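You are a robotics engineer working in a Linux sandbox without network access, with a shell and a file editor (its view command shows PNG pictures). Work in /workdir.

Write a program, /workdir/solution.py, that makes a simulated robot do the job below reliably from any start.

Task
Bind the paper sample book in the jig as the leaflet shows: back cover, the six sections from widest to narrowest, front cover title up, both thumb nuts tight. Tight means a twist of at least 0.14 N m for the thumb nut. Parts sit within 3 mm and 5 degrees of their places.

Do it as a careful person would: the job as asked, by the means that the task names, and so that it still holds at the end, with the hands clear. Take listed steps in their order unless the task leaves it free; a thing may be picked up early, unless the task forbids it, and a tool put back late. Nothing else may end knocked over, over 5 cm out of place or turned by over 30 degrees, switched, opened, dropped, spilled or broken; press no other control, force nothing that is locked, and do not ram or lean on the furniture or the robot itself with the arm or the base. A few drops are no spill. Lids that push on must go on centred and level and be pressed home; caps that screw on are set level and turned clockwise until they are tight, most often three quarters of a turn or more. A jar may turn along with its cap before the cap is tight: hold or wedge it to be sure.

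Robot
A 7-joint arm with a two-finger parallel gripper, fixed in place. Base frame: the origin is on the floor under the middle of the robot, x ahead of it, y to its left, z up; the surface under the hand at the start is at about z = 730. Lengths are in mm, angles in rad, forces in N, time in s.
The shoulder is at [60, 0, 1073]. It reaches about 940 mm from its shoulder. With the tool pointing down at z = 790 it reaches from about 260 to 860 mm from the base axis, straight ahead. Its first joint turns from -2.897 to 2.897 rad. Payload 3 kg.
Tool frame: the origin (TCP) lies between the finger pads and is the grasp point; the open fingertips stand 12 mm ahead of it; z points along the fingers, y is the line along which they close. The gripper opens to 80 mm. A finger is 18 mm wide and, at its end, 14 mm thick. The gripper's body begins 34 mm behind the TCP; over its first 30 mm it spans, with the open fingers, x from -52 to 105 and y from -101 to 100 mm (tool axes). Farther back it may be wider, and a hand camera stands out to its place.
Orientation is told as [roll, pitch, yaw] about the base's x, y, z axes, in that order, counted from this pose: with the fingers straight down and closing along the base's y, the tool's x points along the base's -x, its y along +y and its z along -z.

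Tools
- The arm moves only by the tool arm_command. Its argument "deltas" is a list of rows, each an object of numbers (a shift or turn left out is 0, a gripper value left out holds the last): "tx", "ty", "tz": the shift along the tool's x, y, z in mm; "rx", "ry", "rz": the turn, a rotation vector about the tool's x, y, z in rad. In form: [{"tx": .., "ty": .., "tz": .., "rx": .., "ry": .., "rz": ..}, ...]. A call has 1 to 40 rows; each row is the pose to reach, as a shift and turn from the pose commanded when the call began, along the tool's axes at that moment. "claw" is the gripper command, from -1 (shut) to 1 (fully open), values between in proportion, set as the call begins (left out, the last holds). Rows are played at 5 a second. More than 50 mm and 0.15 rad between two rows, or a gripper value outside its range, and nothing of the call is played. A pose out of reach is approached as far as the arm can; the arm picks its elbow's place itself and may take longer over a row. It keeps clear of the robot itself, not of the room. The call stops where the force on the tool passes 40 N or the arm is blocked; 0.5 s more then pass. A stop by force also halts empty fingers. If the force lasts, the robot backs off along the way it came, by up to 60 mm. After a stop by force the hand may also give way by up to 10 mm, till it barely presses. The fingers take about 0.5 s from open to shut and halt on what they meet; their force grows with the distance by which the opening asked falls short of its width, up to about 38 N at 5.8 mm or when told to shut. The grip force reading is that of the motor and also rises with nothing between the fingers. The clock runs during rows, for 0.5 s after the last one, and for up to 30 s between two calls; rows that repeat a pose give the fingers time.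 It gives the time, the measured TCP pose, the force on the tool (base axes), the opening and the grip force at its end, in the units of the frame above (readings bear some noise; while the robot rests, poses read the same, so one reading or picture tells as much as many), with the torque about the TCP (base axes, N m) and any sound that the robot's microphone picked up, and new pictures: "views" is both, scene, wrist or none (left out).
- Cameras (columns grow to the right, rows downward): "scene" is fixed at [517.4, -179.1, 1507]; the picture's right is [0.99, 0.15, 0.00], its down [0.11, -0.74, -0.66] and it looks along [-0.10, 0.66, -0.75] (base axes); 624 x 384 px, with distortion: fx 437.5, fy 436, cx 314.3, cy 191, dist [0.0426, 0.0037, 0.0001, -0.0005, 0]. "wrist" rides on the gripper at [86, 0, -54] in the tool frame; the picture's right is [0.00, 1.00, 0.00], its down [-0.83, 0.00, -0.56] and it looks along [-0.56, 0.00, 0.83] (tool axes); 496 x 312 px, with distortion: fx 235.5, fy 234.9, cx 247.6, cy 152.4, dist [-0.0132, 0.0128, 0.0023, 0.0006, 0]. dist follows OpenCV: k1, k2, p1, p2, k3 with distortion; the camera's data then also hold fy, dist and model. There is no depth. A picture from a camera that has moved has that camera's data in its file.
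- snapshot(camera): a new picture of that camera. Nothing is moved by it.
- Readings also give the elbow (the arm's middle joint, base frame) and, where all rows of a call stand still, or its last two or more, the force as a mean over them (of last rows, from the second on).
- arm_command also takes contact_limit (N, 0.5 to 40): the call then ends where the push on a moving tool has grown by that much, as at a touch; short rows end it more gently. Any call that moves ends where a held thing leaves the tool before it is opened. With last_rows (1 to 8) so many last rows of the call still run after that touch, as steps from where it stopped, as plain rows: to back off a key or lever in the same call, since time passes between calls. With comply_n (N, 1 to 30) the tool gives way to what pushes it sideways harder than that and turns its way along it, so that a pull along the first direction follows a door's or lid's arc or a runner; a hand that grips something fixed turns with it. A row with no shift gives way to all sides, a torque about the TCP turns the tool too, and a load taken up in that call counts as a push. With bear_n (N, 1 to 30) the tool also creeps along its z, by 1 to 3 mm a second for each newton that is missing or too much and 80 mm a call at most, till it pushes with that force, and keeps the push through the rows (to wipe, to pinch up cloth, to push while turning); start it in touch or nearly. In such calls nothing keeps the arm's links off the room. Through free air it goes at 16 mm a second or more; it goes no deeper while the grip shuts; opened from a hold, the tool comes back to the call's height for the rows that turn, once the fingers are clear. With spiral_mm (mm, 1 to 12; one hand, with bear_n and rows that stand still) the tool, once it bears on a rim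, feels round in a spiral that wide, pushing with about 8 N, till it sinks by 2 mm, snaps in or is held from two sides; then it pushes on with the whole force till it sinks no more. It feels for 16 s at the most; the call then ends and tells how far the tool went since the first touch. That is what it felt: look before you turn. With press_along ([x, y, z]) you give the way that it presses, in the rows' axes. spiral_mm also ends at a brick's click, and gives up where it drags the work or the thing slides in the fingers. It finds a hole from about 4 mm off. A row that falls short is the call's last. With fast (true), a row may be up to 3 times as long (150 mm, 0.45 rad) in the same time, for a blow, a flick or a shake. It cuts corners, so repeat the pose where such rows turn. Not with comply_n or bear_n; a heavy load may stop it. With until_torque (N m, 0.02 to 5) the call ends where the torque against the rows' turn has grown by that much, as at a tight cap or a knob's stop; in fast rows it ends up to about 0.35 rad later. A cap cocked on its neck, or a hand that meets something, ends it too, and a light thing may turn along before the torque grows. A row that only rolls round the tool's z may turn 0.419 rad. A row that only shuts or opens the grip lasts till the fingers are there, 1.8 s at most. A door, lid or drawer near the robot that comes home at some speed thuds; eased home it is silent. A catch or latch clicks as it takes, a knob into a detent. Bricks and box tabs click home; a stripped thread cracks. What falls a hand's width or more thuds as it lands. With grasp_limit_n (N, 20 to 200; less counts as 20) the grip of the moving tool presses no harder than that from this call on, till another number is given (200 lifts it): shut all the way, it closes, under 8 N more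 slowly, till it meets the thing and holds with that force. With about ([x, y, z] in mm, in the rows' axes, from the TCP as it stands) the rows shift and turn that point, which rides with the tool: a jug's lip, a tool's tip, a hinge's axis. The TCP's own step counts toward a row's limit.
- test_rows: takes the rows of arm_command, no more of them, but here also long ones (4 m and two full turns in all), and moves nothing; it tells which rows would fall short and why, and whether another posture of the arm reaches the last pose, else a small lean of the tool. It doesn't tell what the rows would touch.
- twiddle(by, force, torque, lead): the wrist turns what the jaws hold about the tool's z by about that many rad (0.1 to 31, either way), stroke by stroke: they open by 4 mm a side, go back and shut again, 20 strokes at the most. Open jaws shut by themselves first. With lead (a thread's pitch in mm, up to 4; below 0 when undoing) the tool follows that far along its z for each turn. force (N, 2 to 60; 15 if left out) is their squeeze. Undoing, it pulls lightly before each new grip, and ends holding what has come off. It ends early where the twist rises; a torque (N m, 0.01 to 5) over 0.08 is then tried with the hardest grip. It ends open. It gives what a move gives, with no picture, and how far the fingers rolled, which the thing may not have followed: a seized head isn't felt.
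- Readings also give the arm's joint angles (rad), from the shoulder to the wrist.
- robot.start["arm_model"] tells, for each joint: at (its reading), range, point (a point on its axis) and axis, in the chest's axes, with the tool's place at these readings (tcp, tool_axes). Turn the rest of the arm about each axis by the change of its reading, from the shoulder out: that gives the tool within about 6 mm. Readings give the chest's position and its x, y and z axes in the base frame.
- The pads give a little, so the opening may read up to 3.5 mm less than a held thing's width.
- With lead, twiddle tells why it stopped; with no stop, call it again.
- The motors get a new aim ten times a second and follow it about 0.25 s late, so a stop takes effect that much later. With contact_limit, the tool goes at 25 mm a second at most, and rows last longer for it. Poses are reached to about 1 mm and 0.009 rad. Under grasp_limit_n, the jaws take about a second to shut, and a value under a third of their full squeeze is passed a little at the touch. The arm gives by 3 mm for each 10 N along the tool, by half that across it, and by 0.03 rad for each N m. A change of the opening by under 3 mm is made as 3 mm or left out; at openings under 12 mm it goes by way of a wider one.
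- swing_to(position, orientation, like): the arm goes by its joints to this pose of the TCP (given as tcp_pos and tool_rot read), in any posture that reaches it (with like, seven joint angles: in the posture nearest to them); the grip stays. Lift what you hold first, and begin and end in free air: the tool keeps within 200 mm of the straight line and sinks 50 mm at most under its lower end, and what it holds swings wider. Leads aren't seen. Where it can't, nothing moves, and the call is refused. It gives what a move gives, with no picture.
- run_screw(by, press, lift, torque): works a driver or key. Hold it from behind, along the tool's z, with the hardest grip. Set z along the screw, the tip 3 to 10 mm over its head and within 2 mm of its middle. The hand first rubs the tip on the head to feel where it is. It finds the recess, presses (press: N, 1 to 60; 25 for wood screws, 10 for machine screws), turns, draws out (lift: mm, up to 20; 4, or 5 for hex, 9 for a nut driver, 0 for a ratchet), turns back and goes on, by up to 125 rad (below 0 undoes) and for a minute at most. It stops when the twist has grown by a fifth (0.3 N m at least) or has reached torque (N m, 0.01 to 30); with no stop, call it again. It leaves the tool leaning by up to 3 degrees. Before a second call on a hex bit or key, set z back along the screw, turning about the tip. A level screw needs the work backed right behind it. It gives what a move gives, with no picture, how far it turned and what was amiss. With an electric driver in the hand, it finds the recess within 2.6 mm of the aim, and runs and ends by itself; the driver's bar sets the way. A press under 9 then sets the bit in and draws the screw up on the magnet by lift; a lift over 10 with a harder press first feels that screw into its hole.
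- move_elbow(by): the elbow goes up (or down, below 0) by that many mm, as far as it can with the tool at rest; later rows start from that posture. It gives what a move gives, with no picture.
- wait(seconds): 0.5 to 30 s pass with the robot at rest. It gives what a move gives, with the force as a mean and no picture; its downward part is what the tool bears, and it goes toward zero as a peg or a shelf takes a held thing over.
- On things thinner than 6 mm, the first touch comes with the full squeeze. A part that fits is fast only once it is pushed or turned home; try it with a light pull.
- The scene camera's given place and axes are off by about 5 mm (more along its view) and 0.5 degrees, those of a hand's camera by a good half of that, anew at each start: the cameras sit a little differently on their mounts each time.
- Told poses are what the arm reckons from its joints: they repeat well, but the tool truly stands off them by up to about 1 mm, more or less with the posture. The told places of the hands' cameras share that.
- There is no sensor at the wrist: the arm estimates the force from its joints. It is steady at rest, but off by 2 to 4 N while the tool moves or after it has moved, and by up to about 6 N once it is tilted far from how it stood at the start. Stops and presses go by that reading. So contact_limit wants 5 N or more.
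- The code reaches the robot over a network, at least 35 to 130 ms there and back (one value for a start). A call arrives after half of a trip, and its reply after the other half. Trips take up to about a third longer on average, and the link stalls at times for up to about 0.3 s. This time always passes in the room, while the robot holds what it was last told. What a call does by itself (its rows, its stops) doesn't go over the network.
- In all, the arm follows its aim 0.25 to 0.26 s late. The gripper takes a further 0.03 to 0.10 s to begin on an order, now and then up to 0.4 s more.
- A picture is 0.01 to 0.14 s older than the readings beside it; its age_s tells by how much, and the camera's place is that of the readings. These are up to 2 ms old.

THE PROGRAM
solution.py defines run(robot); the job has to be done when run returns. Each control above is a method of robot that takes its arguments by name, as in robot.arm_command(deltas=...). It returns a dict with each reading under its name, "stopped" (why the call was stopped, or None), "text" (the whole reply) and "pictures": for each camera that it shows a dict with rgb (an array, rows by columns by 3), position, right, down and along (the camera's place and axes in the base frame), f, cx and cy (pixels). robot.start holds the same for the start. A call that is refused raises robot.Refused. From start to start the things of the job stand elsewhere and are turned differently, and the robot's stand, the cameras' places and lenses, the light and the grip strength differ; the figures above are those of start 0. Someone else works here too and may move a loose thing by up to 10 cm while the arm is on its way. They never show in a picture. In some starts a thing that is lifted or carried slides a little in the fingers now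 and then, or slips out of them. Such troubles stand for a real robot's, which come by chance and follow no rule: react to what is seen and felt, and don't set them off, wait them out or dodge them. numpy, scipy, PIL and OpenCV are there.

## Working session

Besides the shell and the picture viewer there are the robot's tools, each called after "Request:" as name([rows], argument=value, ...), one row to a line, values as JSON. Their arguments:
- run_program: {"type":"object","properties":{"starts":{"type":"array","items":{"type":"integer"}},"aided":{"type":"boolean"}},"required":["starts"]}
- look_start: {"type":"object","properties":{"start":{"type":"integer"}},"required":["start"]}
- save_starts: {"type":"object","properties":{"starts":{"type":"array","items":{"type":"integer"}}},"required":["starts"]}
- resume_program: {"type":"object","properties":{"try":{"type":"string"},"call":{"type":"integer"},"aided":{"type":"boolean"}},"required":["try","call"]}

Start 0 reads:
time: 0.0
tcp_pos: [241.2, 475.4, 1061.5]
tool_rot: [0.0, 0.0, 0.0]
force: [0.0, 0.0, 0.0]
wrist_torque: [0.0, 0.0, 0.0]
gripper_width: 79.9
grip_force: 0.0
joint angles: [1.183, -0.105, 0.023, 2.217, 0.002, 1.03, 1.204]
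elbow: [77.0, 46.1, 1396.0]
chest position: [-0.1, 0.0, 1072.8]
chest axes: [[1.0, -0.0002, 0.0], [0.0002, 1.0, 0.0], [0.0, 0.0, 1.0]]
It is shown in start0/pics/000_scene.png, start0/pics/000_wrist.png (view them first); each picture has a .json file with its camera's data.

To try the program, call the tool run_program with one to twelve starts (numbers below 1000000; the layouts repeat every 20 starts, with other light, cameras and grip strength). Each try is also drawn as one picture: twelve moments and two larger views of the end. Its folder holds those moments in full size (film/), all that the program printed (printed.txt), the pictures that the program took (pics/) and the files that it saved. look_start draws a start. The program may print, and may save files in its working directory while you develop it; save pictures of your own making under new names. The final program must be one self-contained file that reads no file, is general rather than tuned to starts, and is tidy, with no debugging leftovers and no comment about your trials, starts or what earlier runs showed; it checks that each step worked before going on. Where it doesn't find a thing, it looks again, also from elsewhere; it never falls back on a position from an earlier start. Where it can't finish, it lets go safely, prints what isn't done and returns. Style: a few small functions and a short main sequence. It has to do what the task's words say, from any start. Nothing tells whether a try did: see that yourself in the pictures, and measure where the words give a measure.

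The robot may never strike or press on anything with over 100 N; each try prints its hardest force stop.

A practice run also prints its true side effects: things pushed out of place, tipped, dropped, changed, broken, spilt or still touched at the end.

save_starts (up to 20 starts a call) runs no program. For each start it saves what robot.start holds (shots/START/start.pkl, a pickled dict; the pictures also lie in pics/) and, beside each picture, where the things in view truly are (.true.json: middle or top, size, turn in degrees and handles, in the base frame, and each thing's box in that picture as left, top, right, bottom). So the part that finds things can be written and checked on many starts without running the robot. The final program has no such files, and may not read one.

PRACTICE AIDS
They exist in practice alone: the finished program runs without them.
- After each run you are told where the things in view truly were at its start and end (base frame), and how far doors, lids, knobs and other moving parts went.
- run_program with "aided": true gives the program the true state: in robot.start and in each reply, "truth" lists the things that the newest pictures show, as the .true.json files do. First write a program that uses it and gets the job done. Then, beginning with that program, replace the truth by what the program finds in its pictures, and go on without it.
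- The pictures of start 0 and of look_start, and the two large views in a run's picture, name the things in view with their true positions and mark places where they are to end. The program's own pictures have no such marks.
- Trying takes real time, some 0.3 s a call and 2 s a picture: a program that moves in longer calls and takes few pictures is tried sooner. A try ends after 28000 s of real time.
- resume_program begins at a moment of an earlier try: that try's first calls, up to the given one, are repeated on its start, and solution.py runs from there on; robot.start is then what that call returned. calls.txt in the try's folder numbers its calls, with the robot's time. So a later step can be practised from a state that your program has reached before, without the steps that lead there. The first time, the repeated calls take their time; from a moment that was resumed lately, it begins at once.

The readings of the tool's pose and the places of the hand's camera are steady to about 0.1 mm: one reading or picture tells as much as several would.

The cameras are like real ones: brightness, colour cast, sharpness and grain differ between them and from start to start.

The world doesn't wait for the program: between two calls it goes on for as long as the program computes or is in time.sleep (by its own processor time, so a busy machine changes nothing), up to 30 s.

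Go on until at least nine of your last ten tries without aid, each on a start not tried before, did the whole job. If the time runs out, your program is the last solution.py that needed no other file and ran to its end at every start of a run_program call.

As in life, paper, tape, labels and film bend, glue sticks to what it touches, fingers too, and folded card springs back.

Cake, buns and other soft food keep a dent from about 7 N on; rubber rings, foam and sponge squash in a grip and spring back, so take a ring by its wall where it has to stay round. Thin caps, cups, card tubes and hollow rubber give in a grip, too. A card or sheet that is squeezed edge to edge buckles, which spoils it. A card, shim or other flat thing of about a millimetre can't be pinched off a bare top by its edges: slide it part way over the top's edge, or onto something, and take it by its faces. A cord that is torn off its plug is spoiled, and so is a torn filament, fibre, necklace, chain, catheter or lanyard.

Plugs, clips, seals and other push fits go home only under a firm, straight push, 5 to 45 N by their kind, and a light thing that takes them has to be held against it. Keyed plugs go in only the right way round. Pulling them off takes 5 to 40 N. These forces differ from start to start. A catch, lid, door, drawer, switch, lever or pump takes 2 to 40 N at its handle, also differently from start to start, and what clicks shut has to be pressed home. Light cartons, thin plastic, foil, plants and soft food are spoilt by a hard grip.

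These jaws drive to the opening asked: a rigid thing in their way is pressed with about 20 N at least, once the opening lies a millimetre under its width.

```bash
cd /workdir; ls -laR . | head -50; cat start0/pics/*.json; nproc; free -g; python3 -c "import cv2, scipy, numpy; print(cv2.__version__, scipy.__version__, numpy.__version__)"
```

```text
.:
total 16
drwxr-xr-x  4 agent agent 4096 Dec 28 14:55 .
drwxr-xr-x 22 root  root  4096 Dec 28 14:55 ..
drwxr-xr-x  2 agent agent 4096 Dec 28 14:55 pics
drwxr-xr-x  3 agent agent 4096 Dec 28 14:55 start0

./pics:
total 8
drwxr-xr-x 2 agent agent 4096 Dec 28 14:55 .
drwxr-xr-x 4 agent agent 4096 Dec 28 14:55 ..

./start0:
total 12
drwxr-xr-x 3 agent agent 4096 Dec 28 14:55 .
drwxr-xr-x 4 agent agent 4096 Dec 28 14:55 ..
drwxr-xr-x 2 agent agent 4096 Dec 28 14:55 pics

./start0/pics:
total 628
drwxr-xr-x 2 agent agent   4096 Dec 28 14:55 .
drwxr-xr-x 3 agent agent   4096 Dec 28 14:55 ..
-rw-r--r-- 1 agent agent    273 Jan  1  1970 000_scene.json
-rw-r--r-- 1 agent agent 360667 Jan  1  1970 000_scene.png
-rw-r--r-- 1 agent agent    272 Jan  1  1970 000_wrist.json
-rw-r--r-- 1 agent agent 259617 Jan  1  1970 000_wrist.png
{"position": [517.4, -179.1, 1507.0], "right": [0.9886, 0.1504, 0.0], "down": [0.1126, -0.7401, -0.663], "along": [-0.0997, 0.6554, -0.7487], "f": 437.5, "cx": 314.3, "cy": 191.0, "fy": 436.0, "dist": [0.0426, 0.0037, 0.0001, -0.0005, 0], "model": "radial", "age_s": 0.125}{"position": [153.9, 476.6, 1115.9], "right": [0.0007, 1.0, -0.0017], "down": [0.8274, 0.0004, 0.5617], "along": [0.5617, -0.0017, -0.8274], "f": 235.5, "cx": 247.6, "cy": 152.4, "fy": 234.9, "dist": [-0.0132, 0.0128, 0.0023, 0.0006, 0], "model": "radial", "age_s": 0.047}2
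               total        used        free      shared  buff/cache   available
Mem:               3           0           3           0           0           3
Swap:              0           0           0
4.12.0 1.16.1 2.3.5
```

View /workdir/start0/pics/000_scene.png

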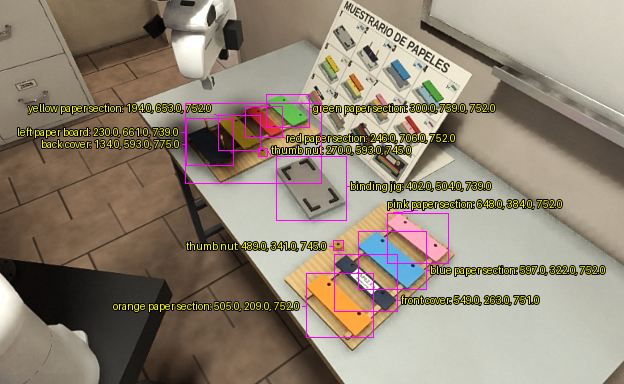

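View /workdir/start0/pics/000_wrist.png

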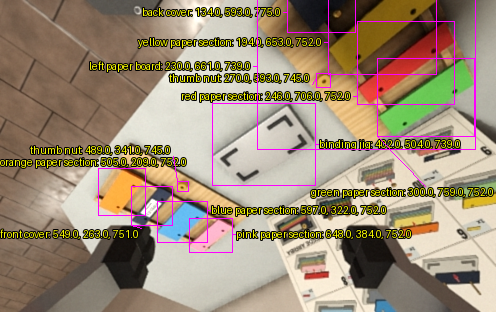

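Request:
save_starts(starts=[0,1,2,3,4,5,6,7,8,9,10,11,12,13,14,15,16,17,18,19])

```text
shots/0: start.pkl, pics/000_scene.true.json, pics/000_wrist.true.json
shots/1: start.pkl, pics/000_scene.true.json, pics/000_wrist.true.json
shots/2: start.pkl, pics/000_scene.true.json, pics/000_wrist.true.json
shots/3: start.pkl, pics/000_scene.true.json, pics/000_wrist.true.json
shots/4: start.pkl, pics/000_scene.true.json, pics/000_wrist.true.json
shots/5: start.pkl, pics/000_scene.true.json, pics/000_wrist.true.json
shots/6: start.pkl, pics/000_scene.true.json, pics/000_wrist.true.json
shots/7: start.pkl, pics/000_scene.true.json, pics/000_wrist.true.json
shots/8: start.pkl, pics/000_scene.true.json, pics/000_wrist.true.json
shots/9: start.pkl, pics/000_scene.true.json, pics/000_wrist.true.json
shots/10: start.pkl, pics/000_scene.true.json, pics/000_wrist.true.json
shots/11: start.pkl, pics/000_scene.true.json, pics/000_wrist.true.json
shots/12: start.pkl, pics/000_scene.true.json, pics/000_wrist.true.json
shots/13: start.pkl, pics/000_scene.true.json, pics/000_wrist.true.json
shots/14: start.pkl, pics/000_scene.true.json, pics/000_wrist.true.json
shots/15: start.pkl, pics/000_scene.true.json, pics/000_wrist.true.json
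shots/16: start.pkl, pics/000_scene.true.json, pics/000_wrist.true.json
shots/17: start.pkl, pics/000_scene.true.json, pics/000_wrist.true.json
shots/18: start.pkl, pics/000_scene.true.json, pics/000_wrist.true.json
shots/19: start.pkl, pics/000_scene.true.json, pics/000_wrist.true.json
```

```bash
cd /workdir; ls -R shots/0; cat shots/0/pics/000_scene.true.json; echo; cat shots/0/pics/000_wrist.true.json; echo; python3 -c "
import pickle
d=pickle.load(open('shots/0/start.pkl','rb'))
for k,v in d.items():
    if k=='pictures':
        for c,p in v.items():
            print(c,{a:(b if a!='rgb' else b.shape) for a,b in p.items()})
    else: print(k,v)
"
```

```text
shots/0:
pics
start.pkl

shots/0/pics:
000_scene.json
000_scene.png
000_scene.true.json
000_wrist.json
000_wrist.png
000_wrist.true.json
{"time_s": 0.0, "things": [{"name": "binding jig", "centre": [402.0, 504.0, 739.0], "size": [170.0, 94.0, 19.0], "yaw": 128.0, "tilt": 0, "foot_top_z": [730.0, 749.0], "box": [276, 156, 346, 220]}, {"name": "back cover", "centre": [134.0, 593.0, 775.0], "size": [134.0, 58.0, 53.0], "yaw": -45.0, "tilt": 0, "foot_top_z": [749.0, 802.0], "box": [186, 118, 233, 165]}, {"name": "blue paper section", "centre": [597.0, 322.0, 752.0], "size": [130.0, 56.0, 6.0], "yaw": -39.0, "tilt": 0, "foot_top_z": [749.0, 755.0], "box": [358, 231, 426, 289]}, {"name": "green paper section", "centre": [300.0, 759.0, 752.0], "size": [130.0, 52.0, 6.0], "yaw": -45.0, "tilt": 0, "foot_top_z": [749.0, 755.0], "box": [266, 94, 309, 127]}, {"name": "yellow paper section", "centre": [194.0, 653.0, 752.0], "size": [130.0, 48.0, 6.0], "yaw": -45.0, "tilt": 0, "foot_top_z": [749.0, 755.0], "box": [218, 115, 260, 150]}, {"name": "orange paper section", "centre": [505.0, 209.0, 752.0], "size": [130.0, 44.0,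 6.0], "yaw": -39.0, "tilt": 0, "foot_top_z": [749.0, 755.0], "box": [306, 273, 373, 337]}, {"name": "pink paper section", "centre": [648.0, 384.0, 752.0], "size": [130.0, 40.0, 6.0], "yaw": -39.0, "tilt": 0, "foot_top_z": [749.0, 755.0], "box": [387, 213, 448, 263]}, {"name": "red paper section", "centre": [246.0, 706.0, 752.0], "size": [130.0, 36.0, 6.0], "yaw": -45.0, "tilt": 0, "foot_top_z": [749.0, 755.0], "box": [245, 106, 282, 137]}, {"name": "front cover", "centre": [549.0, 263.0, 751.0], "size": [134.0, 32.0, 4.0], "yaw": -39.0, "tilt": 0, "foot_top_z": [749.0, 753.0], "box": [334, 254, 397, 311]}, {"name": "thumb nut", "centre": [270.0, 593.0, 745.0], "size": [20.0, 19.0, 13.0], "yaw": -45.0, "tilt": 0, "foot_top_z": [739.0, 752.0], "box": [258, 148, 267, 156]}, {"name": "thumb nut", "centre": [489.0, 341.0, 745.0], "size": [20.0, 19.0, 13.0], "yaw": -39.0, "tilt": 0, "foot_top_z": [739.0, 752.0], "box": [333, 240, 343, 250]}, {"name": "left paper board", "centre": [230.0, 661.0, 739.0], "size": [190.0, 300.0, 19.0], "yaw": -45.0, "tilt": 0, "foot_top_z": [730.0, 749.0], "box": [185, 103, 321, 183]}]}
{"time_s": 0.0, "things": [{"name": "binding jig", "centre": [402.0, 504.0, 739.0], "size": [170.0, 94.0, 19.0], "yaw": 128.0, "tilt": 0, "foot_top_z": [730.0, 749.0], "box": [212, 103, 315, 185]}, {"name": "back cover", "centre": [134.0, 593.0, 775.0], "size": [134.0, 58.0, 53.0], "yaw": -45.0, "tilt": 0, "foot_top_z": [749.0, 802.0], "box": [287, -7, 355, 32]}, {"name": "blue paper section", "centre": [597.0, 322.0, 752.0], "size": [130.0, 56.0, 6.0], "yaw": -39.0, "tilt": 0, "foot_top_z": [749.0, 755.0], "box": [157, 201, 207, 242]}, {"name": "green paper section", "centre": [300.0, 759.0, 752.0], "size": [130.0, 52.0, 6.0], "yaw": -45.0, "tilt": 0, "foot_top_z":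 [749.0, 755.0], "box": [377, 58, 474, 136]}, {"name": "yellow paper section", "centre": [194.0, 653.0, 752.0], "size": [130.0, 48.0, 6.0], "yaw": -45.0, "tilt": 0, "foot_top_z": [749.0, 755.0], "box": [328, -7, 436, 74]}, {"name": "orange paper section", "centre": [505.0, 209.0, 752.0], "size": [130.0, 44.0, 6.0], "yaw": -39.0, "tilt": 0, "foot_top_z": [749.0, 755.0], "box": [98, 168, 145, 215]}, {"name": "pink paper section", "centre": [648.0, 384.0, 752.0], "size": [130.0, 40.0, 6.0], "yaw": -39.0, "tilt": 0, "foot_top_z": [749.0, 755.0], "box": [189, 218, 232, 252]}, {"name": "red paper section", "centre": [246.0, 706.0, 752.0], "size": [130.0, 36.0, 6.0], "yaw": -45.0, "tilt": 0, "foot_top_z": [749.0, 755.0], "box": [357, 21, 454, 104]}, {"name": "front cover", "centre": [549.0, 263.0, 751.0], "size": [134.0, 32.0, 4.0], "yaw": -39.0, "tilt": 0, "foot_top_z": [749.0, 753.0], "box": [131, 186, 172, 225]}, {"name": "thumb nut", "centre": [270.0, 593.0, 745.0], "size": [20.0, 19.0, 13.0], "yaw": -45.0, "tilt": 0, "foot_top_z": [739.0, 752.0], "box": [316, 73, 330, 87]}, {"name": "thumb nut", "centre": [489.0, 341.0, 745.0], "size": [20.0, 19.0, 13.0], "yaw": -39.0, "tilt": 0, "foot_top_z": [739.0, 752.0], "box": [177, 181, 188, 191]}, {"name": "left paper board", "centre": [230.0, 661.0, 739.0], "size": [190.0, 300.0, 19.0], "yaw": -45.0, "tilt": 0, "foot_top_z": [730.0, 749.0], "box": [257, -8, 475, 149]}]}
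stopped None
text time: 0.0
tcp_pos: [241.2, 475.4, 1061.5]
tool_rot: [0.0, 0.0, 0.0]
force: [0.0, 0.0, 0.0]
wrist_torque: [0.0, 0.0, 0.0]
gripper_width: 79.9
grip_force: 0.0
joint angles: [1.183, -0.105, 0.023, 2.217, 0.002, 1.03, 1.204]
elbow: [77.0, 46.1, 1396.0]
chest position: [-0.1, 0.0, 1072.8]
chest axes: [[1.0, -0.0002, 0.0], [0.0002, 1.0, 0.0], [0.0, 0.0, 1.0]]
time 0.0
tcp_pos [241.2, 475.4, 1061.5]
tool_rot [0.0, 0.0, 0.0]
force [0.0, 0.0, 0.0]
wrist_torque [0.0, 0.0, 0.0]
gripper_width 79.9
grip_force 0.0
joint angles [1.183, -0.105, 0.023, 2.217, 0.002, 1.03, 1.204]
elbow [77.0, 46.1, 1396.0]
chest position [-0.1, 0.0, 1072.8]
chest axes [[1.0, -0.0002, 0.0], [0.0002, 1.0, 0.0], [0.0, 0.0, 1.0]]
scene {'position': array([ 517.4, -179.1, 1507. ]), 'right': array([0.9886, 0.1504, 0.    ]), 'down': array([ 0.1126, -0.7401, -0.663 ]), 'along': array([-0.0997,  0.6554, -0.7487]), 'f': 437.5, 'cx': 314.3, 'cy': 191.0, 'fy': 436.0, 'dist': array([ 0.0426,  0.0037,  0.0001, -0.0005,  0.    ]), 'model': 'radial', 'age_s': 0.125, 'rgb': (384, 624, 3)}
wrist {'position': array([ 153.9,  476.6, 1115.9]), 'right': array([ 7.0e-04,  1.0e+00, -1.7e-03]), 'down': array([8.274e-01, 4.000e-04, 5.617e-01]), 'along': array([ 0.5617, -0.0017, -0.8274]), 'f': 235.5, 'cx': 247.6, 'cy': 152.4, 'fy': 234.9, 'dist': array([-0.0132,  0.0128,  0.0023,  0.0006,  0.    ]), 'model': 'radial', 'age_s': 0.047, 'rgb': (312, 496, 3)}
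arm_model {'at': [1.18298, -0.10437, 0.02321, 2.21622, 0.00262, 1.02992, 1.20498], 'range': [[-2.86234, 2.86234], [-1.72788, 1.72788], [-2.86234, 2.86234], [0.10472, 3.03687], [-2.86234, 2.86234], [-0.57596, 3.12414], [-3.64774, 2.07694]], 'point': [[60.0, 0.0, 0.0], [60.0, 0.0, 0.0], [47.6, -30.5, 314.3], [76.8, 46.2, 322.9], [209.6, 393.3, 195.8], [209.6, 393.3, 195.8], [241.1, 475.4, 88.7]], 'axis': [[0.0, 0.0, 1.0], [-0.9257, 0.3782, 0.0], [-0.0394, -0.0964, 0.9946], [-0.9342, 0.3567, -0.0024], [0.3069, 0.8003, -0.5151], [-0.9338, 0.3579, -0.0002], [0.0001, -0.0004, -1.0]], 'slides': [False, False, False, False, False, False, False], 'tcp': [241.1, 475.4, -11.3], 'tool_axes': [[-1.0, 0.0002, -0.0001], [0.0002, 1.0, -0.0004], [0.0001, -0.0004, -1.0]]}
```

```bash
cd /workdir; mkdir -p dev v; python3 -c "
import pickle,cv2,numpy as np, json
for s in range(20):
    d=pickle.load(open(f'shots/{s}/start.pkl','rb'))
    t=json.load(open(f'shots/{s}/pics/000_scene.true.json'))['things']
    print(s,d['tcp_pos'],d['tool_rot'],d['pictures']['scene']['position'],d['pictures']['scene']['along'],d['pictures']['scene']['f'],d['pictures']['wrist']['f'],d['pictures']['wrist']['rgb'].shape, d['chest position'])
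    for x in t: print('    ',x['name'],x['centre'],x['size'],x['yaw'])
d=pickle.load(open(f'shots/0/start.pkl','rb'))
cv2.imwrite('v/s0.png',cv2.resize(d['pictures']['scene']['rgb'][:,:,::-1],None,fx=3,fy=3,interpolation=cv2.INTER_CUBIC))
cv2.imwrite('v/w0.png',cv2.resize(d['pictures']['wrist']['rgb'][:,:,::-1],None,fx=3,fy=3,interpolation=cv2.INTER_CUBIC))
"
```

```text
0 [241.2, 475.4, 1061.5] [0.0, 0.0, 0.0] [ 517.4 -179.1 1507. ] [-0.0997  0.6554 -0.7487] 437.5 235.5 (312, 496, 3) [-0.1, 0.0, 1072.8]
     binding jig [402.0, 504.0, 739.0] [170.0, 94.0, 19.0] 128.0
     back cover [134.0, 593.0, 775.0] [134.0, 58.0, 53.0] -45.0
     blue paper section [597.0, 322.0, 752.0] [130.0, 56.0, 6.0] -39.0
     green paper section [300.0, 759.0, 752.0] [130.0, 52.0, 6.0] -45.0
     yellow paper section [194.0, 653.0, 752.0] [130.0, 48.0, 6.0] -45.0
     orange paper section [505.0, 209.0, 752.0] [130.0, 44.0, 6.0] -39.0
     pink paper section [648.0, 384.0, 752.0] [130.0, 40.0, 6.0] -39.0
     red paper section [246.0, 706.0, 752.0] [130.0, 36.0, 6.0] -45.0
     front cover [549.0, 263.0, 751.0] [134.0, 32.0, 4.0] -39.0
     thumb nut [270.0, 593.0, 745.0] [20.0, 19.0, 13.0] -45.0
     thumb nut [489.0, 341.0, 745.0] [20.0, 19.0, 13.0] -39.0
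     left paper board [230.0, 661.0, 739.0] [190.0, 300.0, 19.0] -45.0
1 [200.2, 399.0, 1017.5] [0.0, 0.0, 0.001] [ 572.4  -99.2 1452.2] [-0.1724  0.6732 -0.7191] 443.5 235.5 (312, 496, 3) [-0.1, -0.1, 1073.0]
     binding jig [402.0, 579.0, 739.0] [170.0, 94.0, 19.0] 50.0
     back cover [125.0, 661.0, 775.0] [134.0, 58.0, 53.0] -52.0
     blue paper section [590.0, 387.0, 752.0] [130.0, 56.0, 6.0] -50.0
     green paper section [311.0, 805.0, 752.0] [130.0, 52.0, 6.0] -52.0
     yellow paper section [192.0, 713.0, 752.0] [130.0, 48.0, 6.0] -52.0
     orange paper section [479.0, 293.0, 752.0] [130.0, 44.0, 6.0] -50.0
     pink paper section [651.0, 439.0, 752.0] [130.0, 40.0, 6.0] -50.0
     red paper section [251.0, 758.0, 752.0] [130.0, 36.0, 6.0] -52.0
     front cover [532.0, 338.0, 751.0] [134.0, 32.0, 4.0] -50.0
     thumb nut [260.0, 644.0, 745.0] [20.0, 19.0, 13.0] -52.0
     thumb nut [487.0, 425.0, 745.0] [20.0, 19.0, 13.0] -50.0
     left paper board [229.0, 716.0, 739.0] [190.0, 300.0, 19.0] -52.0
2 [365.7, 319.1, 1061.6] [0.0, 0.0, 0.0] [-188.3  893.1 1320.5] [ 0.729  -0.4117 -0.5469] 461.2 235.5 (312, 496, 3) [-0.1, 0.0, 1073.1]
     binding jig [495.0, 537.0, 739.0] [170.0, 94.0, 19.0] -45.0
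     back cover [226.0, 655.0, 775.0] [134.0, 58.0, 53.0] -54.0
     blue paper section [692.0, 362.0, 752.0] [130.0, 56.0, 6.0] -50.0
     green paper section [417.0, 792.0, 752.0] [130.0, 52.0, 6.0] -54.0
     yellow paper section [295.0, 704.0, 752.0] [130.0, 48.0, 6.0] -54.0
     orange paper section [580.0, 269.0, 752.0] [130.0, 44.0, 6.0] -50.0
     pink paper section [754.0, 413.0, 752.0] [130.0, 40.0, 6.0] -50.0
     red paper section [355.0, 747.0, 752.0] [130.0, 36.0, 6.0] -54.0
     front cover [634.0, 313.0, 751.0] [134.0, 32.0, 4.0] -50.0
     thumb nut [372.0, 633.0, 745.0] [20.0, 19.0, 13.0] -85.0
     thumb nut [589.0, 401.0, 745.0] [20.0, 19.0, 13.0] -50.0
     right paper board [653.0, 356.0, 739.0] [190.0, 300.0, 19.0] -50.0
3 [71.2, 491.3, 1074.1] [0.0, 0.0, 0.0] [ 519.8 -163.2 1559.5] [-0.1127  0.5965 -0.7946] 435.3 235.5 (312, 496, 3) [0.0, -0.0, 1073.0]
     binding jig [438.0, 438.0, 739.0] [170.0, 94.0, 19.0] 50.0
     back cover [182.0, 554.0, 775.0] [134.0, 58.0, 53.0] -37.0
     blue paper section [641.0, 290.0, 752.0] [130.0, 56.0, 6.0] -43.0
     green paper section [324.0, 741.0, 752.0] [130.0, 52.0, 6.0] -37.0
     yellow paper section [233.0, 622.0, 752.0] [130.0, 48.0, 6.0] -37.0
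     orange paper section [541.0, 183.0, 752.0] [130.0, 44.0, 6.0] -43.0
     pink paper section [695.0, 348.0, 752.0] [130.0, 40.0, 6.0] -43.0
     red paper section [278.0, 680.0, 752.0] [130.0, 36.0, 6.0] -37.0
     front cover [589.0, 234.0, 751.0] [134.0, 32.0, 4.0] -43.0
     thumb nut [316.0, 572.0, 745.0] [20.0, 19.0, 13.0] -37.0
     thumb nut [534.0, 316.0, 745.0] [20.0, 19.0, 13.0] -43.0
     left paper board [268.0, 634.0, 739.0] [190.0, 300.0, 19.0] -37.0
4 [427.5, 205.7, 1001.9] [0.0, 0.0, 0.0] [-240.9  609.1 1602.5] [ 0.5895 -0.0933 -0.8023] 435.9 235.5 (312, 496, 3) [-0.1, 0.0, 1072.9]
     binding jig [318.0, 573.0, 739.0] [170.0, 94.0, 19.0] -45.0
     back cover [65.0, 665.0, 775.0] [134.0, 58.0, 53.0] -43.0
     blue paper section [516.0, 416.0, 752.0] [130.0, 56.0, 6.0] -50.0
     green paper section [226.0, 836.0, 752.0] [130.0, 52.0, 6.0] -43.0
     yellow paper section [123.0, 727.0, 752.0] [130.0, 48.0, 6.0] -43.0
     orange paper section [404.0, 322.0, 752.0] [130.0, 44.0, 6.0] -50.0
     pink paper section [577.0, 467.0, 752.0] [130.0, 40.0, 6.0] -50.0
     red paper section [174.0, 781.0, 752.0] [130.0, 36.0, 6.0] -43.0
     front cover [458.0, 367.0, 751.0] [134.0, 32.0, 4.0] -50.0
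     thumb nut [200.0, 669.0, 745.0] [20.0, 19.0, 13.0] -43.0
     thumb nut [413.0, 454.0, 745.0] [20.0, 19.0, 13.0] -50.0
     right paper board [477.0, 409.0, 739.0] [190.0, 300.0, 19.0] -50.0
5 [102.9, 473.0, 1000.6] [-0.002, 0.0, 0.0] [-144.9  715.1 1574.9] [ 0.537  -0.2764 -0.797 ] 414.8 235.5 (312, 496, 3) [-0.1, 0.0, 1072.9]
     binding jig [391.0, 528.0, 739.0] [170.0, 94.0, 19.0] -32.0
     back cover [131.0, 600.0, 775.0] [134.0, 58.0, 53.0] -45.0
     blue paper section [579.0, 335.0, 752.0] [130.0, 56.0, 6.0] -38.0
     green paper section [296.0, 767.0, 752.0] [130.0, 52.0, 6.0] -45.0
     yellow paper section [190.0, 661.0, 752.0] [130.0, 48.0, 6.0] -45.0
     orange paper section [488.0, 221.0, 752.0] [130.0, 44.0, 6.0] -38.0
     pink paper section [628.0, 398.0, 752.0] [130.0, 40.0, 6.0] -38.0
     red paper section [243.0, 713.0, 752.0] [130.0, 36.0, 6.0] -45.0
     front cover [532.0, 276.0, 751.0] [134.0, 32.0, 4.0] -38.0
     thumb nut [266.0, 601.0, 745.0] [20.0, 19.0, 13.0] -45.0
     thumb nut [470.0, 352.0, 745.0] [20.0, 19.0, 13.0] -38.0
     left paper board [227.0, 668.0, 739.0] [190.0, 300.0, 19.0] -45.0
6 [421.9, -239.7, 1036.1] [0.0, 0.0, 0.0] [  65.1  835.6 1782.1] [ 0.3668 -0.579  -0.7282] 510.4 235.5 (312, 496, 3) [0.2, -0.1, 1073.0]
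     binding jig [570.0, 105.0, 739.0] [170.0, 94.0, 19.0] 36.0
     back cover [453.0, 392.0, 775.0] [134.0, 58.0, 53.0] -92.0
     blue paper section [599.0, -156.0, 752.0] [130.0, 56.0, 6.0] -103.0
     green paper section [687.0, 382.0, 752.0] [130.0, 52.0, 6.0] -92.0
     yellow paper section [538.0, 388.0, 752.0] [130.0, 48.0, 6.0] -92.0
     orange paper section [457.0, -124.0, 752.0] [130.0, 44.0, 6.0] -103.0
     pink paper section [677.0, -174.0, 752.0] [130.0, 40.0, 6.0] -103.0
     red paper section [612.0, 385.0, 752.0] [130.0, 36.0, 6.0] -92.0
     front cover [525.0, -139.0, 751.0] [134.0, 32.0, 4.0] -103.0
     thumb nut [544.0, 292.0, 745.0] [20.0, 19.0, 13.0] -92.0
     thumb nut [567.0, -50.0, 745.0] [20.0, 19.0, 13.0] -103.0
     right paper board [570.0, -129.0, 739.0] [190.0, 300.0, 19.0] -103.0
7 [298.1, 463.6, 982.4] [0.0, 0.0, 0.0] [ 585.9 -184.4 1415.8] [-0.07    0.7489 -0.6589] 487.3 235.5 (312, 496, 3) [0.1, -0.1, 1073.1]
     binding jig [495.0, 537.0, 739.0] [170.0, 94.0, 19.0] -45.0
     back cover [251.0, 623.0, 775.0] [134.0, 58.0, 53.0] -37.0
     blue paper section [694.0, 391.0, 752.0] [130.0, 56.0, 6.0] -49.0
     green paper section [391.0, 812.0, 752.0] [130.0, 52.0, 6.0] -37.0
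     yellow paper section [302.0, 691.0, 752.0] [130.0, 48.0, 6.0] -37.0
     orange paper section [583.0, 295.0, 752.0] [130.0, 44.0, 6.0] -49.0
     pink paper section [754.0, 443.0, 752.0] [130.0, 40.0, 6.0] -49.0
     red paper section [346.0, 751.0, 752.0] [130.0, 36.0, 6.0] -37.0
     front cover [636.0, 341.0, 751.0] [134.0, 32.0, 4.0] -49.0
     thumb nut [386.0, 643.0, 745.0] [20.0, 19.0, 13.0] -37.0
     thumb nut [590.0, 428.0, 745.0] [20.0, 19.0, 13.0] -49.0
     left paper board [337.0, 704.0, 739.0] [190.0, 300.0, 19.0] -37.0
     right paper board [655.0, 383.0, 739.0] [190.0, 300.0, 19.0] -49.0
8 [420.5, 80.6, 1079.4] [0.002, 0.0, 0.0] [ -97.1  633.1 1612.4] [ 0.5337 -0.2268 -0.8147] 413.7 235.5 (312, 496, 3) [-0.1, 0.2, 1072.8]
     binding jig [424.0, 467.0, 739.0] [170.0, 94.0, 19.0] -45.0
     back cover [176.0, 563.0, 775.0] [134.0, 58.0, 53.0] -41.0
     blue paper section [652.0, 286.0, 752.0] [130.0, 56.0, 6.0] -31.0
     green paper section [331.0, 740.0, 752.0] [130.0, 52.0, 6.0] -41.0
     yellow paper section [232.0, 627.0, 752.0] [130.0, 48.0, 6.0] -41.0
     orange paper section [576.0, 162.0, 752.0] [130.0, 44.0, 6.0] -31.0
     pink paper section [693.0, 355.0, 752.0] [130.0, 40.0, 6.0] -31.0
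     red paper section [281.0, 682.0, 752.0] [130.0, 36.0, 6.0] -41.0
     front cover [612.0, 221.0, 751.0] [134.0, 32.0, 4.0] -31.0
     thumb nut [311.0, 572.0, 745.0] [20.0, 19.0, 13.0] -41.0
     thumb nut [542.0, 290.0, 745.0] [20.0, 19.0, 13.0] -31.0
     right paper board [617.0, 268.0, 739.0] [190.0, 300.0, 19.0] -31.0
9 [405.7, 59.8, 1058.6] [-0.002, 0.001, -0.001] [-343.6  620.3 1543.9] [ 0.6873 -0.134  -0.7139] 463.4 235.5 (312, 496, 3) [0.0, 0.2, 1073.0]
     binding jig [354.0, 608.0, 739.0] [170.0, 94.0, 19.0] -45.0
     back cover [89.0, 702.0, 775.0] [134.0, 58.0, 53.0] -53.0
     blue paper section [580.0, 426.0, 752.0] [130.0, 56.0, 6.0] -32.0
     green paper section [276.0, 845.0, 752.0] [130.0, 52.0, 6.0] -53.0
     yellow paper section [157.0, 754.0, 752.0] [130.0, 48.0, 6.0] -53.0
     orange paper section [502.0, 302.0, 752.0] [130.0, 44.0, 6.0] -32.0
     pink paper section [623.0, 493.0, 752.0] [130.0, 40.0, 6.0] -32.0
     red paper section [216.0, 799.0, 752.0] [130.0, 36.0, 6.0] -53.0
     front cover [539.0, 361.0, 751.0] [134.0, 32.0, 4.0] -32.0
     thumb nut [224.0, 684.0, 745.0] [20.0, 19.0, 13.0] -53.0
     thumb nut [470.0, 432.0, 745.0] [20.0, 19.0, 13.0] -32.0
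10 [249.8, -379.7, 989.4] [0.0, 0.0, 0.002] [ 713.2   59.5 1617.1] [-0.2015 -0.5064 -0.8385] 393.5 235.5 (312, 496, 3) [0.2, 0.0, 1072.8]
     binding jig [574.0, -402.0, 739.0] [170.0, 94.0, 19.0] 121.0
     back cover [641.0, -157.0, 775.0] [134.0, 58.0, 53.0] -136.0
     blue paper section [386.0, -623.0, 752.0] [130.0, 56.0, 6.0] -144.0
     green paper section [804.0, -326.0, 752.0] [130.0, 52.0, 6.0] -136.0
     yellow paper section [700.0, -218.0, 752.0] [130.0, 48.0, 6.0] -136.0
     orange paper section [301.0, -504.0, 752.0] [130.0, 44.0, 6.0] -144.0
     pink paper section [433.0, -688.0, 752.0] [130.0, 40.0, 6.0] -144.0
     red paper section [751.0, -271.0, 752.0] [130.0, 36.0, 6.0] -136.0
     front cover [342.0, -561.0, 751.0] [134.0, 32.0, 4.0] -144.0
     thumb nut [639.0, -292.0, 745.0] [20.0, 19.0, 13.0] -136.0
     thumb nut [433.0, -523.0, 745.0] [20.0, 19.0, 13.0] -144.0
     right paper board [383.0, -583.0, 739.0] [190.0, 300.0, 19.0] -144.0
11 [347.4, 339.1, 1069.0] [0.0, -0.002, 0.0] [-327.4  682.9 1466. ] [ 0.7443 -0.1495 -0.6509] 460.3 235.5 (312, 496, 3) [-0.2, 0.0, 1072.9]
     binding jig [389.0, 573.0, 739.0] [170.0, 94.0, 19.0] -45.0
     back cover [123.0, 660.0, 775.0] [134.0, 58.0, 53.0] -36.0
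     blue paper section [615.0, 380.0, 752.0] [130.0, 56.0, 6.0] -54.0
     green paper section [261.0, 850.0, 752.0] [130.0, 52.0, 6.0] -36.0
     yellow paper section [173.0, 729.0, 752.0] [130.0, 48.0, 6.0] -36.0
     orange paper section [498.0, 294.0, 752.0] [130.0, 44.0, 6.0] -54.0
     pink paper section [680.0, 428.0, 752.0] [130.0, 40.0, 6.0] -54.0
     red paper section [217.0, 788.0, 752.0] [130.0, 36.0, 6.0] -36.0
     front cover [554.0, 335.0, 751.0] [134.0, 32.0, 4.0] -54.0
     thumb nut [257.0, 681.0, 745.0] [20.0, 19.0, 13.0] -36.0
     thumb nut [515.0, 426.0, 745.0] [20.0, 19.0, 13.0] -54.0
     right paper board [576.0, 376.0, 739.0] [190.0, 300.0, 19.0] -54.0
12 [508.5, 173.9, 1037.6] [0.002, 0.002, -0.002] [-332.1  600.7 1462.4] [ 0.7194 -0.1861 -0.6692] 463.9 235.5 (312, 496, 3) [0.0, 0.0, 1073.0]
     binding jig [354.0, 467.0, 739.0] [170.0, 94.0, 19.0] -45.0
     back cover [99.0, 561.0, 775.0] [134.0, 58.0, 53.0] -43.0
     blue paper section [535.0, 307.0, 752.0] [130.0, 56.0, 6.0] -47.0
     green paper section [260.0, 732.0, 752.0] [130.0, 52.0, 6.0] -43.0
     yellow paper section [157.0, 623.0, 752.0] [130.0, 48.0, 6.0] -43.0
     orange paper section [427.0, 208.0, 752.0] [130.0, 44.0, 6.0] -47.0
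     pink paper section [594.0, 361.0, 752.0] [130.0, 40.0, 6.0] -47.0
     red paper section [208.0, 677.0, 752.0] [130.0, 36.0, 6.0] -43.0
     front cover [479.0, 256.0, 751.0] [134.0, 32.0, 4.0] -47.0
     thumb nut [234.0, 565.0, 745.0] [20.0, 19.0, 13.0] -43.0
     thumb nut [430.0, 341.0, 745.0] [20.0, 19.0, 13.0] -47.0
     right paper board [496.0, 299.0, 739.0] [190.0, 300.0, 19.0] -47.0
13 [242.3, 335.4, 999.9] [0.0, 0.0, 0.0] [-342.3  654.9 1421.2] [ 0.7427 -0.1743 -0.6466] 432.7 235.5 (312, 496, 3) [0.1, -0.1, 1073.0]
     binding jig [374.0, 544.0, 739.0] [170.0, 94.0, 19.0] 38.0
     back cover [74.0, 647.0, 775.0] [134.0, 58.0, 53.0] -55.0
     blue paper section [579.0, 361.0, 752.0] [130.0, 56.0, 6.0] -38.0
     green paper section [267.0, 782.0, 752.0] [130.0, 52.0, 6.0] -55.0
     yellow paper section [144.0, 696.0, 752.0] [130.0, 48.0, 6.0] -55.0
     orange paper section [490.0, 246.0, 752.0] [130.0, 44.0, 6.0] -38.0
     pink paper section [628.0, 425.0, 752.0] [130.0, 40.0, 6.0] -38.0
     red paper section [204.0, 739.0, 752.0] [130.0, 36.0, 6.0] -55.0
     front cover [533.0, 301.0, 751.0] [134.0, 32.0, 4.0] -38.0
     thumb nut [208.0, 624.0, 745.0] [20.0, 19.0, 13.0] -55.0
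     thumb nut [470.0, 378.0, 745.0] [20.0, 19.0, 13.0] -38.0
     right paper board [543.0, 347.0, 739.0] [190.0, 300.0, 19.0] -38.0
14 [-28.7, 489.6, 1048.0] [0.002, 0.0, 0.0] [-277.1  814.7 1497. ] [ 0.6358 -0.2781 -0.72  ] 417.3 235.5 (312, 496, 3) [0.1, -0.1, 1073.0]
     binding jig [297.0, 568.0, 739.0] [170.0, 94.0, 19.0] 134.0
     back cover [54.0, 660.0, 775.0] [134.0, 58.0, 53.0] -45.0
     blue paper section [513.0, 404.0, 752.0] [130.0, 56.0, 6.0] -60.0
     green paper section [220.0, 826.0, 752.0] [130.0, 52.0, 6.0] -45.0
     yellow paper section [114.0, 720.0, 752.0] [130.0, 48.0, 6.0] -45.0
     orange paper section [386.0, 330.0, 752.0] [130.0, 44.0, 6.0] -60.0
     pink paper section [582.0, 444.0, 752.0] [130.0, 40.0, 6.0] -60.0
     red paper section [166.0, 772.0, 752.0] [130.0, 36.0, 6.0] -45.0
     front cover [447.0, 366.0, 751.0] [134.0, 32.0, 4.0] -60.0
     thumb nut [190.0, 660.0, 745.0] [20.0, 19.0, 13.0] -45.0
     thumb nut [418.0, 460.0, 745.0] [20.0, 19.0, 13.0] -60.0
     left paper board [150.0, 728.0, 739.0] [190.0, 300.0, 19.0] -45.0
15 [356.9, 124.9, 1074.9] [0.0, 0.0, 0.0] [-227.7  845.7 1503.7] [ 0.6035 -0.3543 -0.7143] 425.9 235.5 (312, 496, 3) [-0.1, 0.2, 1073.2]
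     binding jig [386.0, 553.0, 739.0] [170.0, 94.0, 19.0] -164.0
     back cover [121.0, 675.0, 775.0] [134.0, 58.0, 53.0] -59.0
     blue paper section [578.0, 417.0, 752.0] [130.0, 56.0, 6.0] -40.0
     green paper section [323.0, 796.0, 752.0] [130.0, 52.0, 6.0] -59.0
     yellow paper section [194.0, 719.0, 752.0] [130.0, 48.0, 6.0] -59.0
     orange paper section [484.0, 305.0, 752.0] [130.0, 44.0, 6.0] -40.0
     pink paper section [629.0, 478.0, 752.0] [130.0, 40.0, 6.0] -40.0
     red paper section [258.0, 757.0, 752.0] [130.0, 36.0, 6.0] -59.0
     front cover [529.0, 359.0, 751.0] [134.0, 32.0, 4.0] -40.0
     thumb nut [253.0, 642.0, 745.0] [20.0, 19.0, 13.0] -59.0
     thumb nut [472.0, 460.0, 745.0] [20.0, 19.0, 13.0] -147.0
16 [38.8, 530.2, 1016.3] [0.0, 0.0, 0.001] [ 604.8   14.6 1629.7] [-0.201   0.475  -0.8567] 467.5 235.5 (312, 496, 3) [-0.1, 0.1, 1073.1]
     binding jig [396.0, 554.0, 739.0] [170.0, 94.0, 19.0] -110.0
     back cover [157.0, 640.0, 775.0] [134.0, 58.0, 53.0] -42.0
     blue paper section [636.0, 359.0, 752.0] [130.0, 56.0, 6.0] -59.0
     green paper section [315.0, 814.0, 752.0] [130.0, 52.0, 6.0] -42.0
     yellow paper section [214.0, 703.0, 752.0] [130.0, 48.0, 6.0] -42.0
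     orange paper section [511.0, 284.0, 752.0] [130.0, 44.0, 6.0] -59.0
     pink paper section [705.0, 401.0, 752.0] [130.0, 40.0, 6.0] -59.0
     red paper section [264.0, 758.0, 752.0] [130.0, 36.0, 6.0] -42.0
     front cover [571.0, 320.0, 751.0] [134.0, 32.0, 4.0] -59.0
     thumb nut [293.0, 647.0, 745.0] [20.0, 19.0, 13.0] -42.0
     thumb nut [541.0, 414.0, 745.0] [20.0, 19.0, 13.0] -59.0
     left paper board [250.0, 713.0, 739.0] [190.0, 300.0, 19.0] -42.0
17 [399.7, 309.3, 1039.5] [0.0, 0.0, 0.0] [-592.1  688.5 1596.5] [ 0.7541 -0.2294 -0.6155] 510.4 235.5 (312, 496, 3) [-0.1, 0.1, 1072.9]
     binding jig [367.0, 439.0, 739.0] [170.0, 94.0, 19.0] -168.0
     back cover [131.0, 518.0, 775.0] [134.0, 58.0, 53.0] -44.0
     blue paper section [583.0, 272.0, 752.0] [130.0, 56.0, 6.0] -63.0
     green paper section [295.0, 686.0, 752.0] [130.0, 52.0, 6.0] -44.0
     yellow paper section [190.0, 579.0, 752.0] [130.0, 48.0, 6.0] -44.0
     orange paper section [453.0, 206.0, 752.0] [130.0, 44.0, 6.0] -63.0
     pink paper section [654.0, 309.0, 752.0] [130.0, 40.0, 6.0] -63.0
     red paper section [242.0, 632.0, 752.0] [130.0, 36.0, 6.0] -44.0
     front cover [515.0, 238.0, 751.0] [134.0, 32.0, 4.0] -63.0
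     thumb nut [266.0, 520.0, 745.0] [20.0, 19.0, 13.0] -44.0
     thumb nut [491.0, 333.0, 745.0] [20.0, 19.0, 13.0] -63.0
     right paper board [543.0, 275.0, 739.0] [190.0, 300.0, 19.0] -63.0
     sample book leaflet [590.0, 633.0, 863.0] [420.0, 193.0, 265.0] -45.0
     left paper board [226.0, 587.0, 739.0] [190.0, 300.0, 19.0] -44.0
18 [207.7, 355.2, 975.0] [0.0, 0.002, -0.002] [-407.7  816.5 1370. ] [ 0.7631 -0.2926 -0.5762] 483.2 235.5 (312, 496, 3) [-0.0, -0.1, 1073.0]
     binding jig [296.0, 578.0, 739.0] [170.0, 94.0, 19.0] -108.0
     back cover [64.0, 680.0, 775.0] [134.0, 58.0, 53.0] -46.0
     blue paper section [500.0, 402.0, 752.0] [130.0, 56.0, 6.0] -50.0
     green paper section [232.0, 844.0, 752.0] [130.0, 52.0, 6.0] -46.0
     yellow paper section [125.0, 740.0, 752.0] [130.0, 48.0, 6.0] -46.0
     orange paper section [388.0, 308.0, 752.0] [130.0, 44.0, 6.0] -50.0
     pink paper section [562.0, 453.0, 752.0] [130.0, 40.0, 6.0] -50.0
     red paper section [178.0, 791.0, 752.0] [130.0, 36.0, 6.0] -46.0
     front cover [442.0, 353.0, 751.0] [134.0, 32.0, 4.0] -50.0
     thumb nut [200.0, 678.0, 745.0] [20.0, 19.0, 13.0] -46.0
     thumb nut [387.0, 433.0, 745.0] [20.0, 19.0, 13.0] -25.0
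     right paper board [461.0, 396.0, 739.0] [190.0, 300.0, 19.0] -50.0
19 [535.9, 38.0, 1045.5] [0.0, 0.0, 0.0] [-341.8  548.8 1496.7] [ 0.732  -0.0724 -0.6774] 474.7 235.5 (312, 496, 3) [0.2, 0.1, 1073.0]
     binding jig [381.0, 537.0, 739.0] [170.0, 94.0, 19.0] -121.0
     back cover [108.0, 635.0, 775.0] [134.0, 58.0, 53.0] -42.0
     blue paper section [570.0, 372.0, 752.0] [130.0, 56.0, 6.0] -55.0
     green paper section [265.0, 810.0, 752.0] [130.0, 52.0, 6.0] -42.0
     yellow paper section [165.0, 698.0, 752.0] [130.0, 48.0, 6.0] -42.0
     orange paper section [450.0, 289.0, 752.0] [130.0, 44.0, 6.0] -55.0
     pink paper section [636.0, 418.0, 752.0] [130.0, 40.0, 6.0] -55.0
     red paper section [215.0, 753.0, 752.0] [130.0, 36.0, 6.0] -42.0
     front cover [507.0, 329.0, 751.0] [134.0, 32.0, 4.0] -55.0
     thumb nut [263.0, 644.0, 745.0] [20.0, 19.0, 13.0] -142.0
     thumb nut [471.0, 421.0, 745.0] [20.0, 19.0, 13.0] -55.0
```

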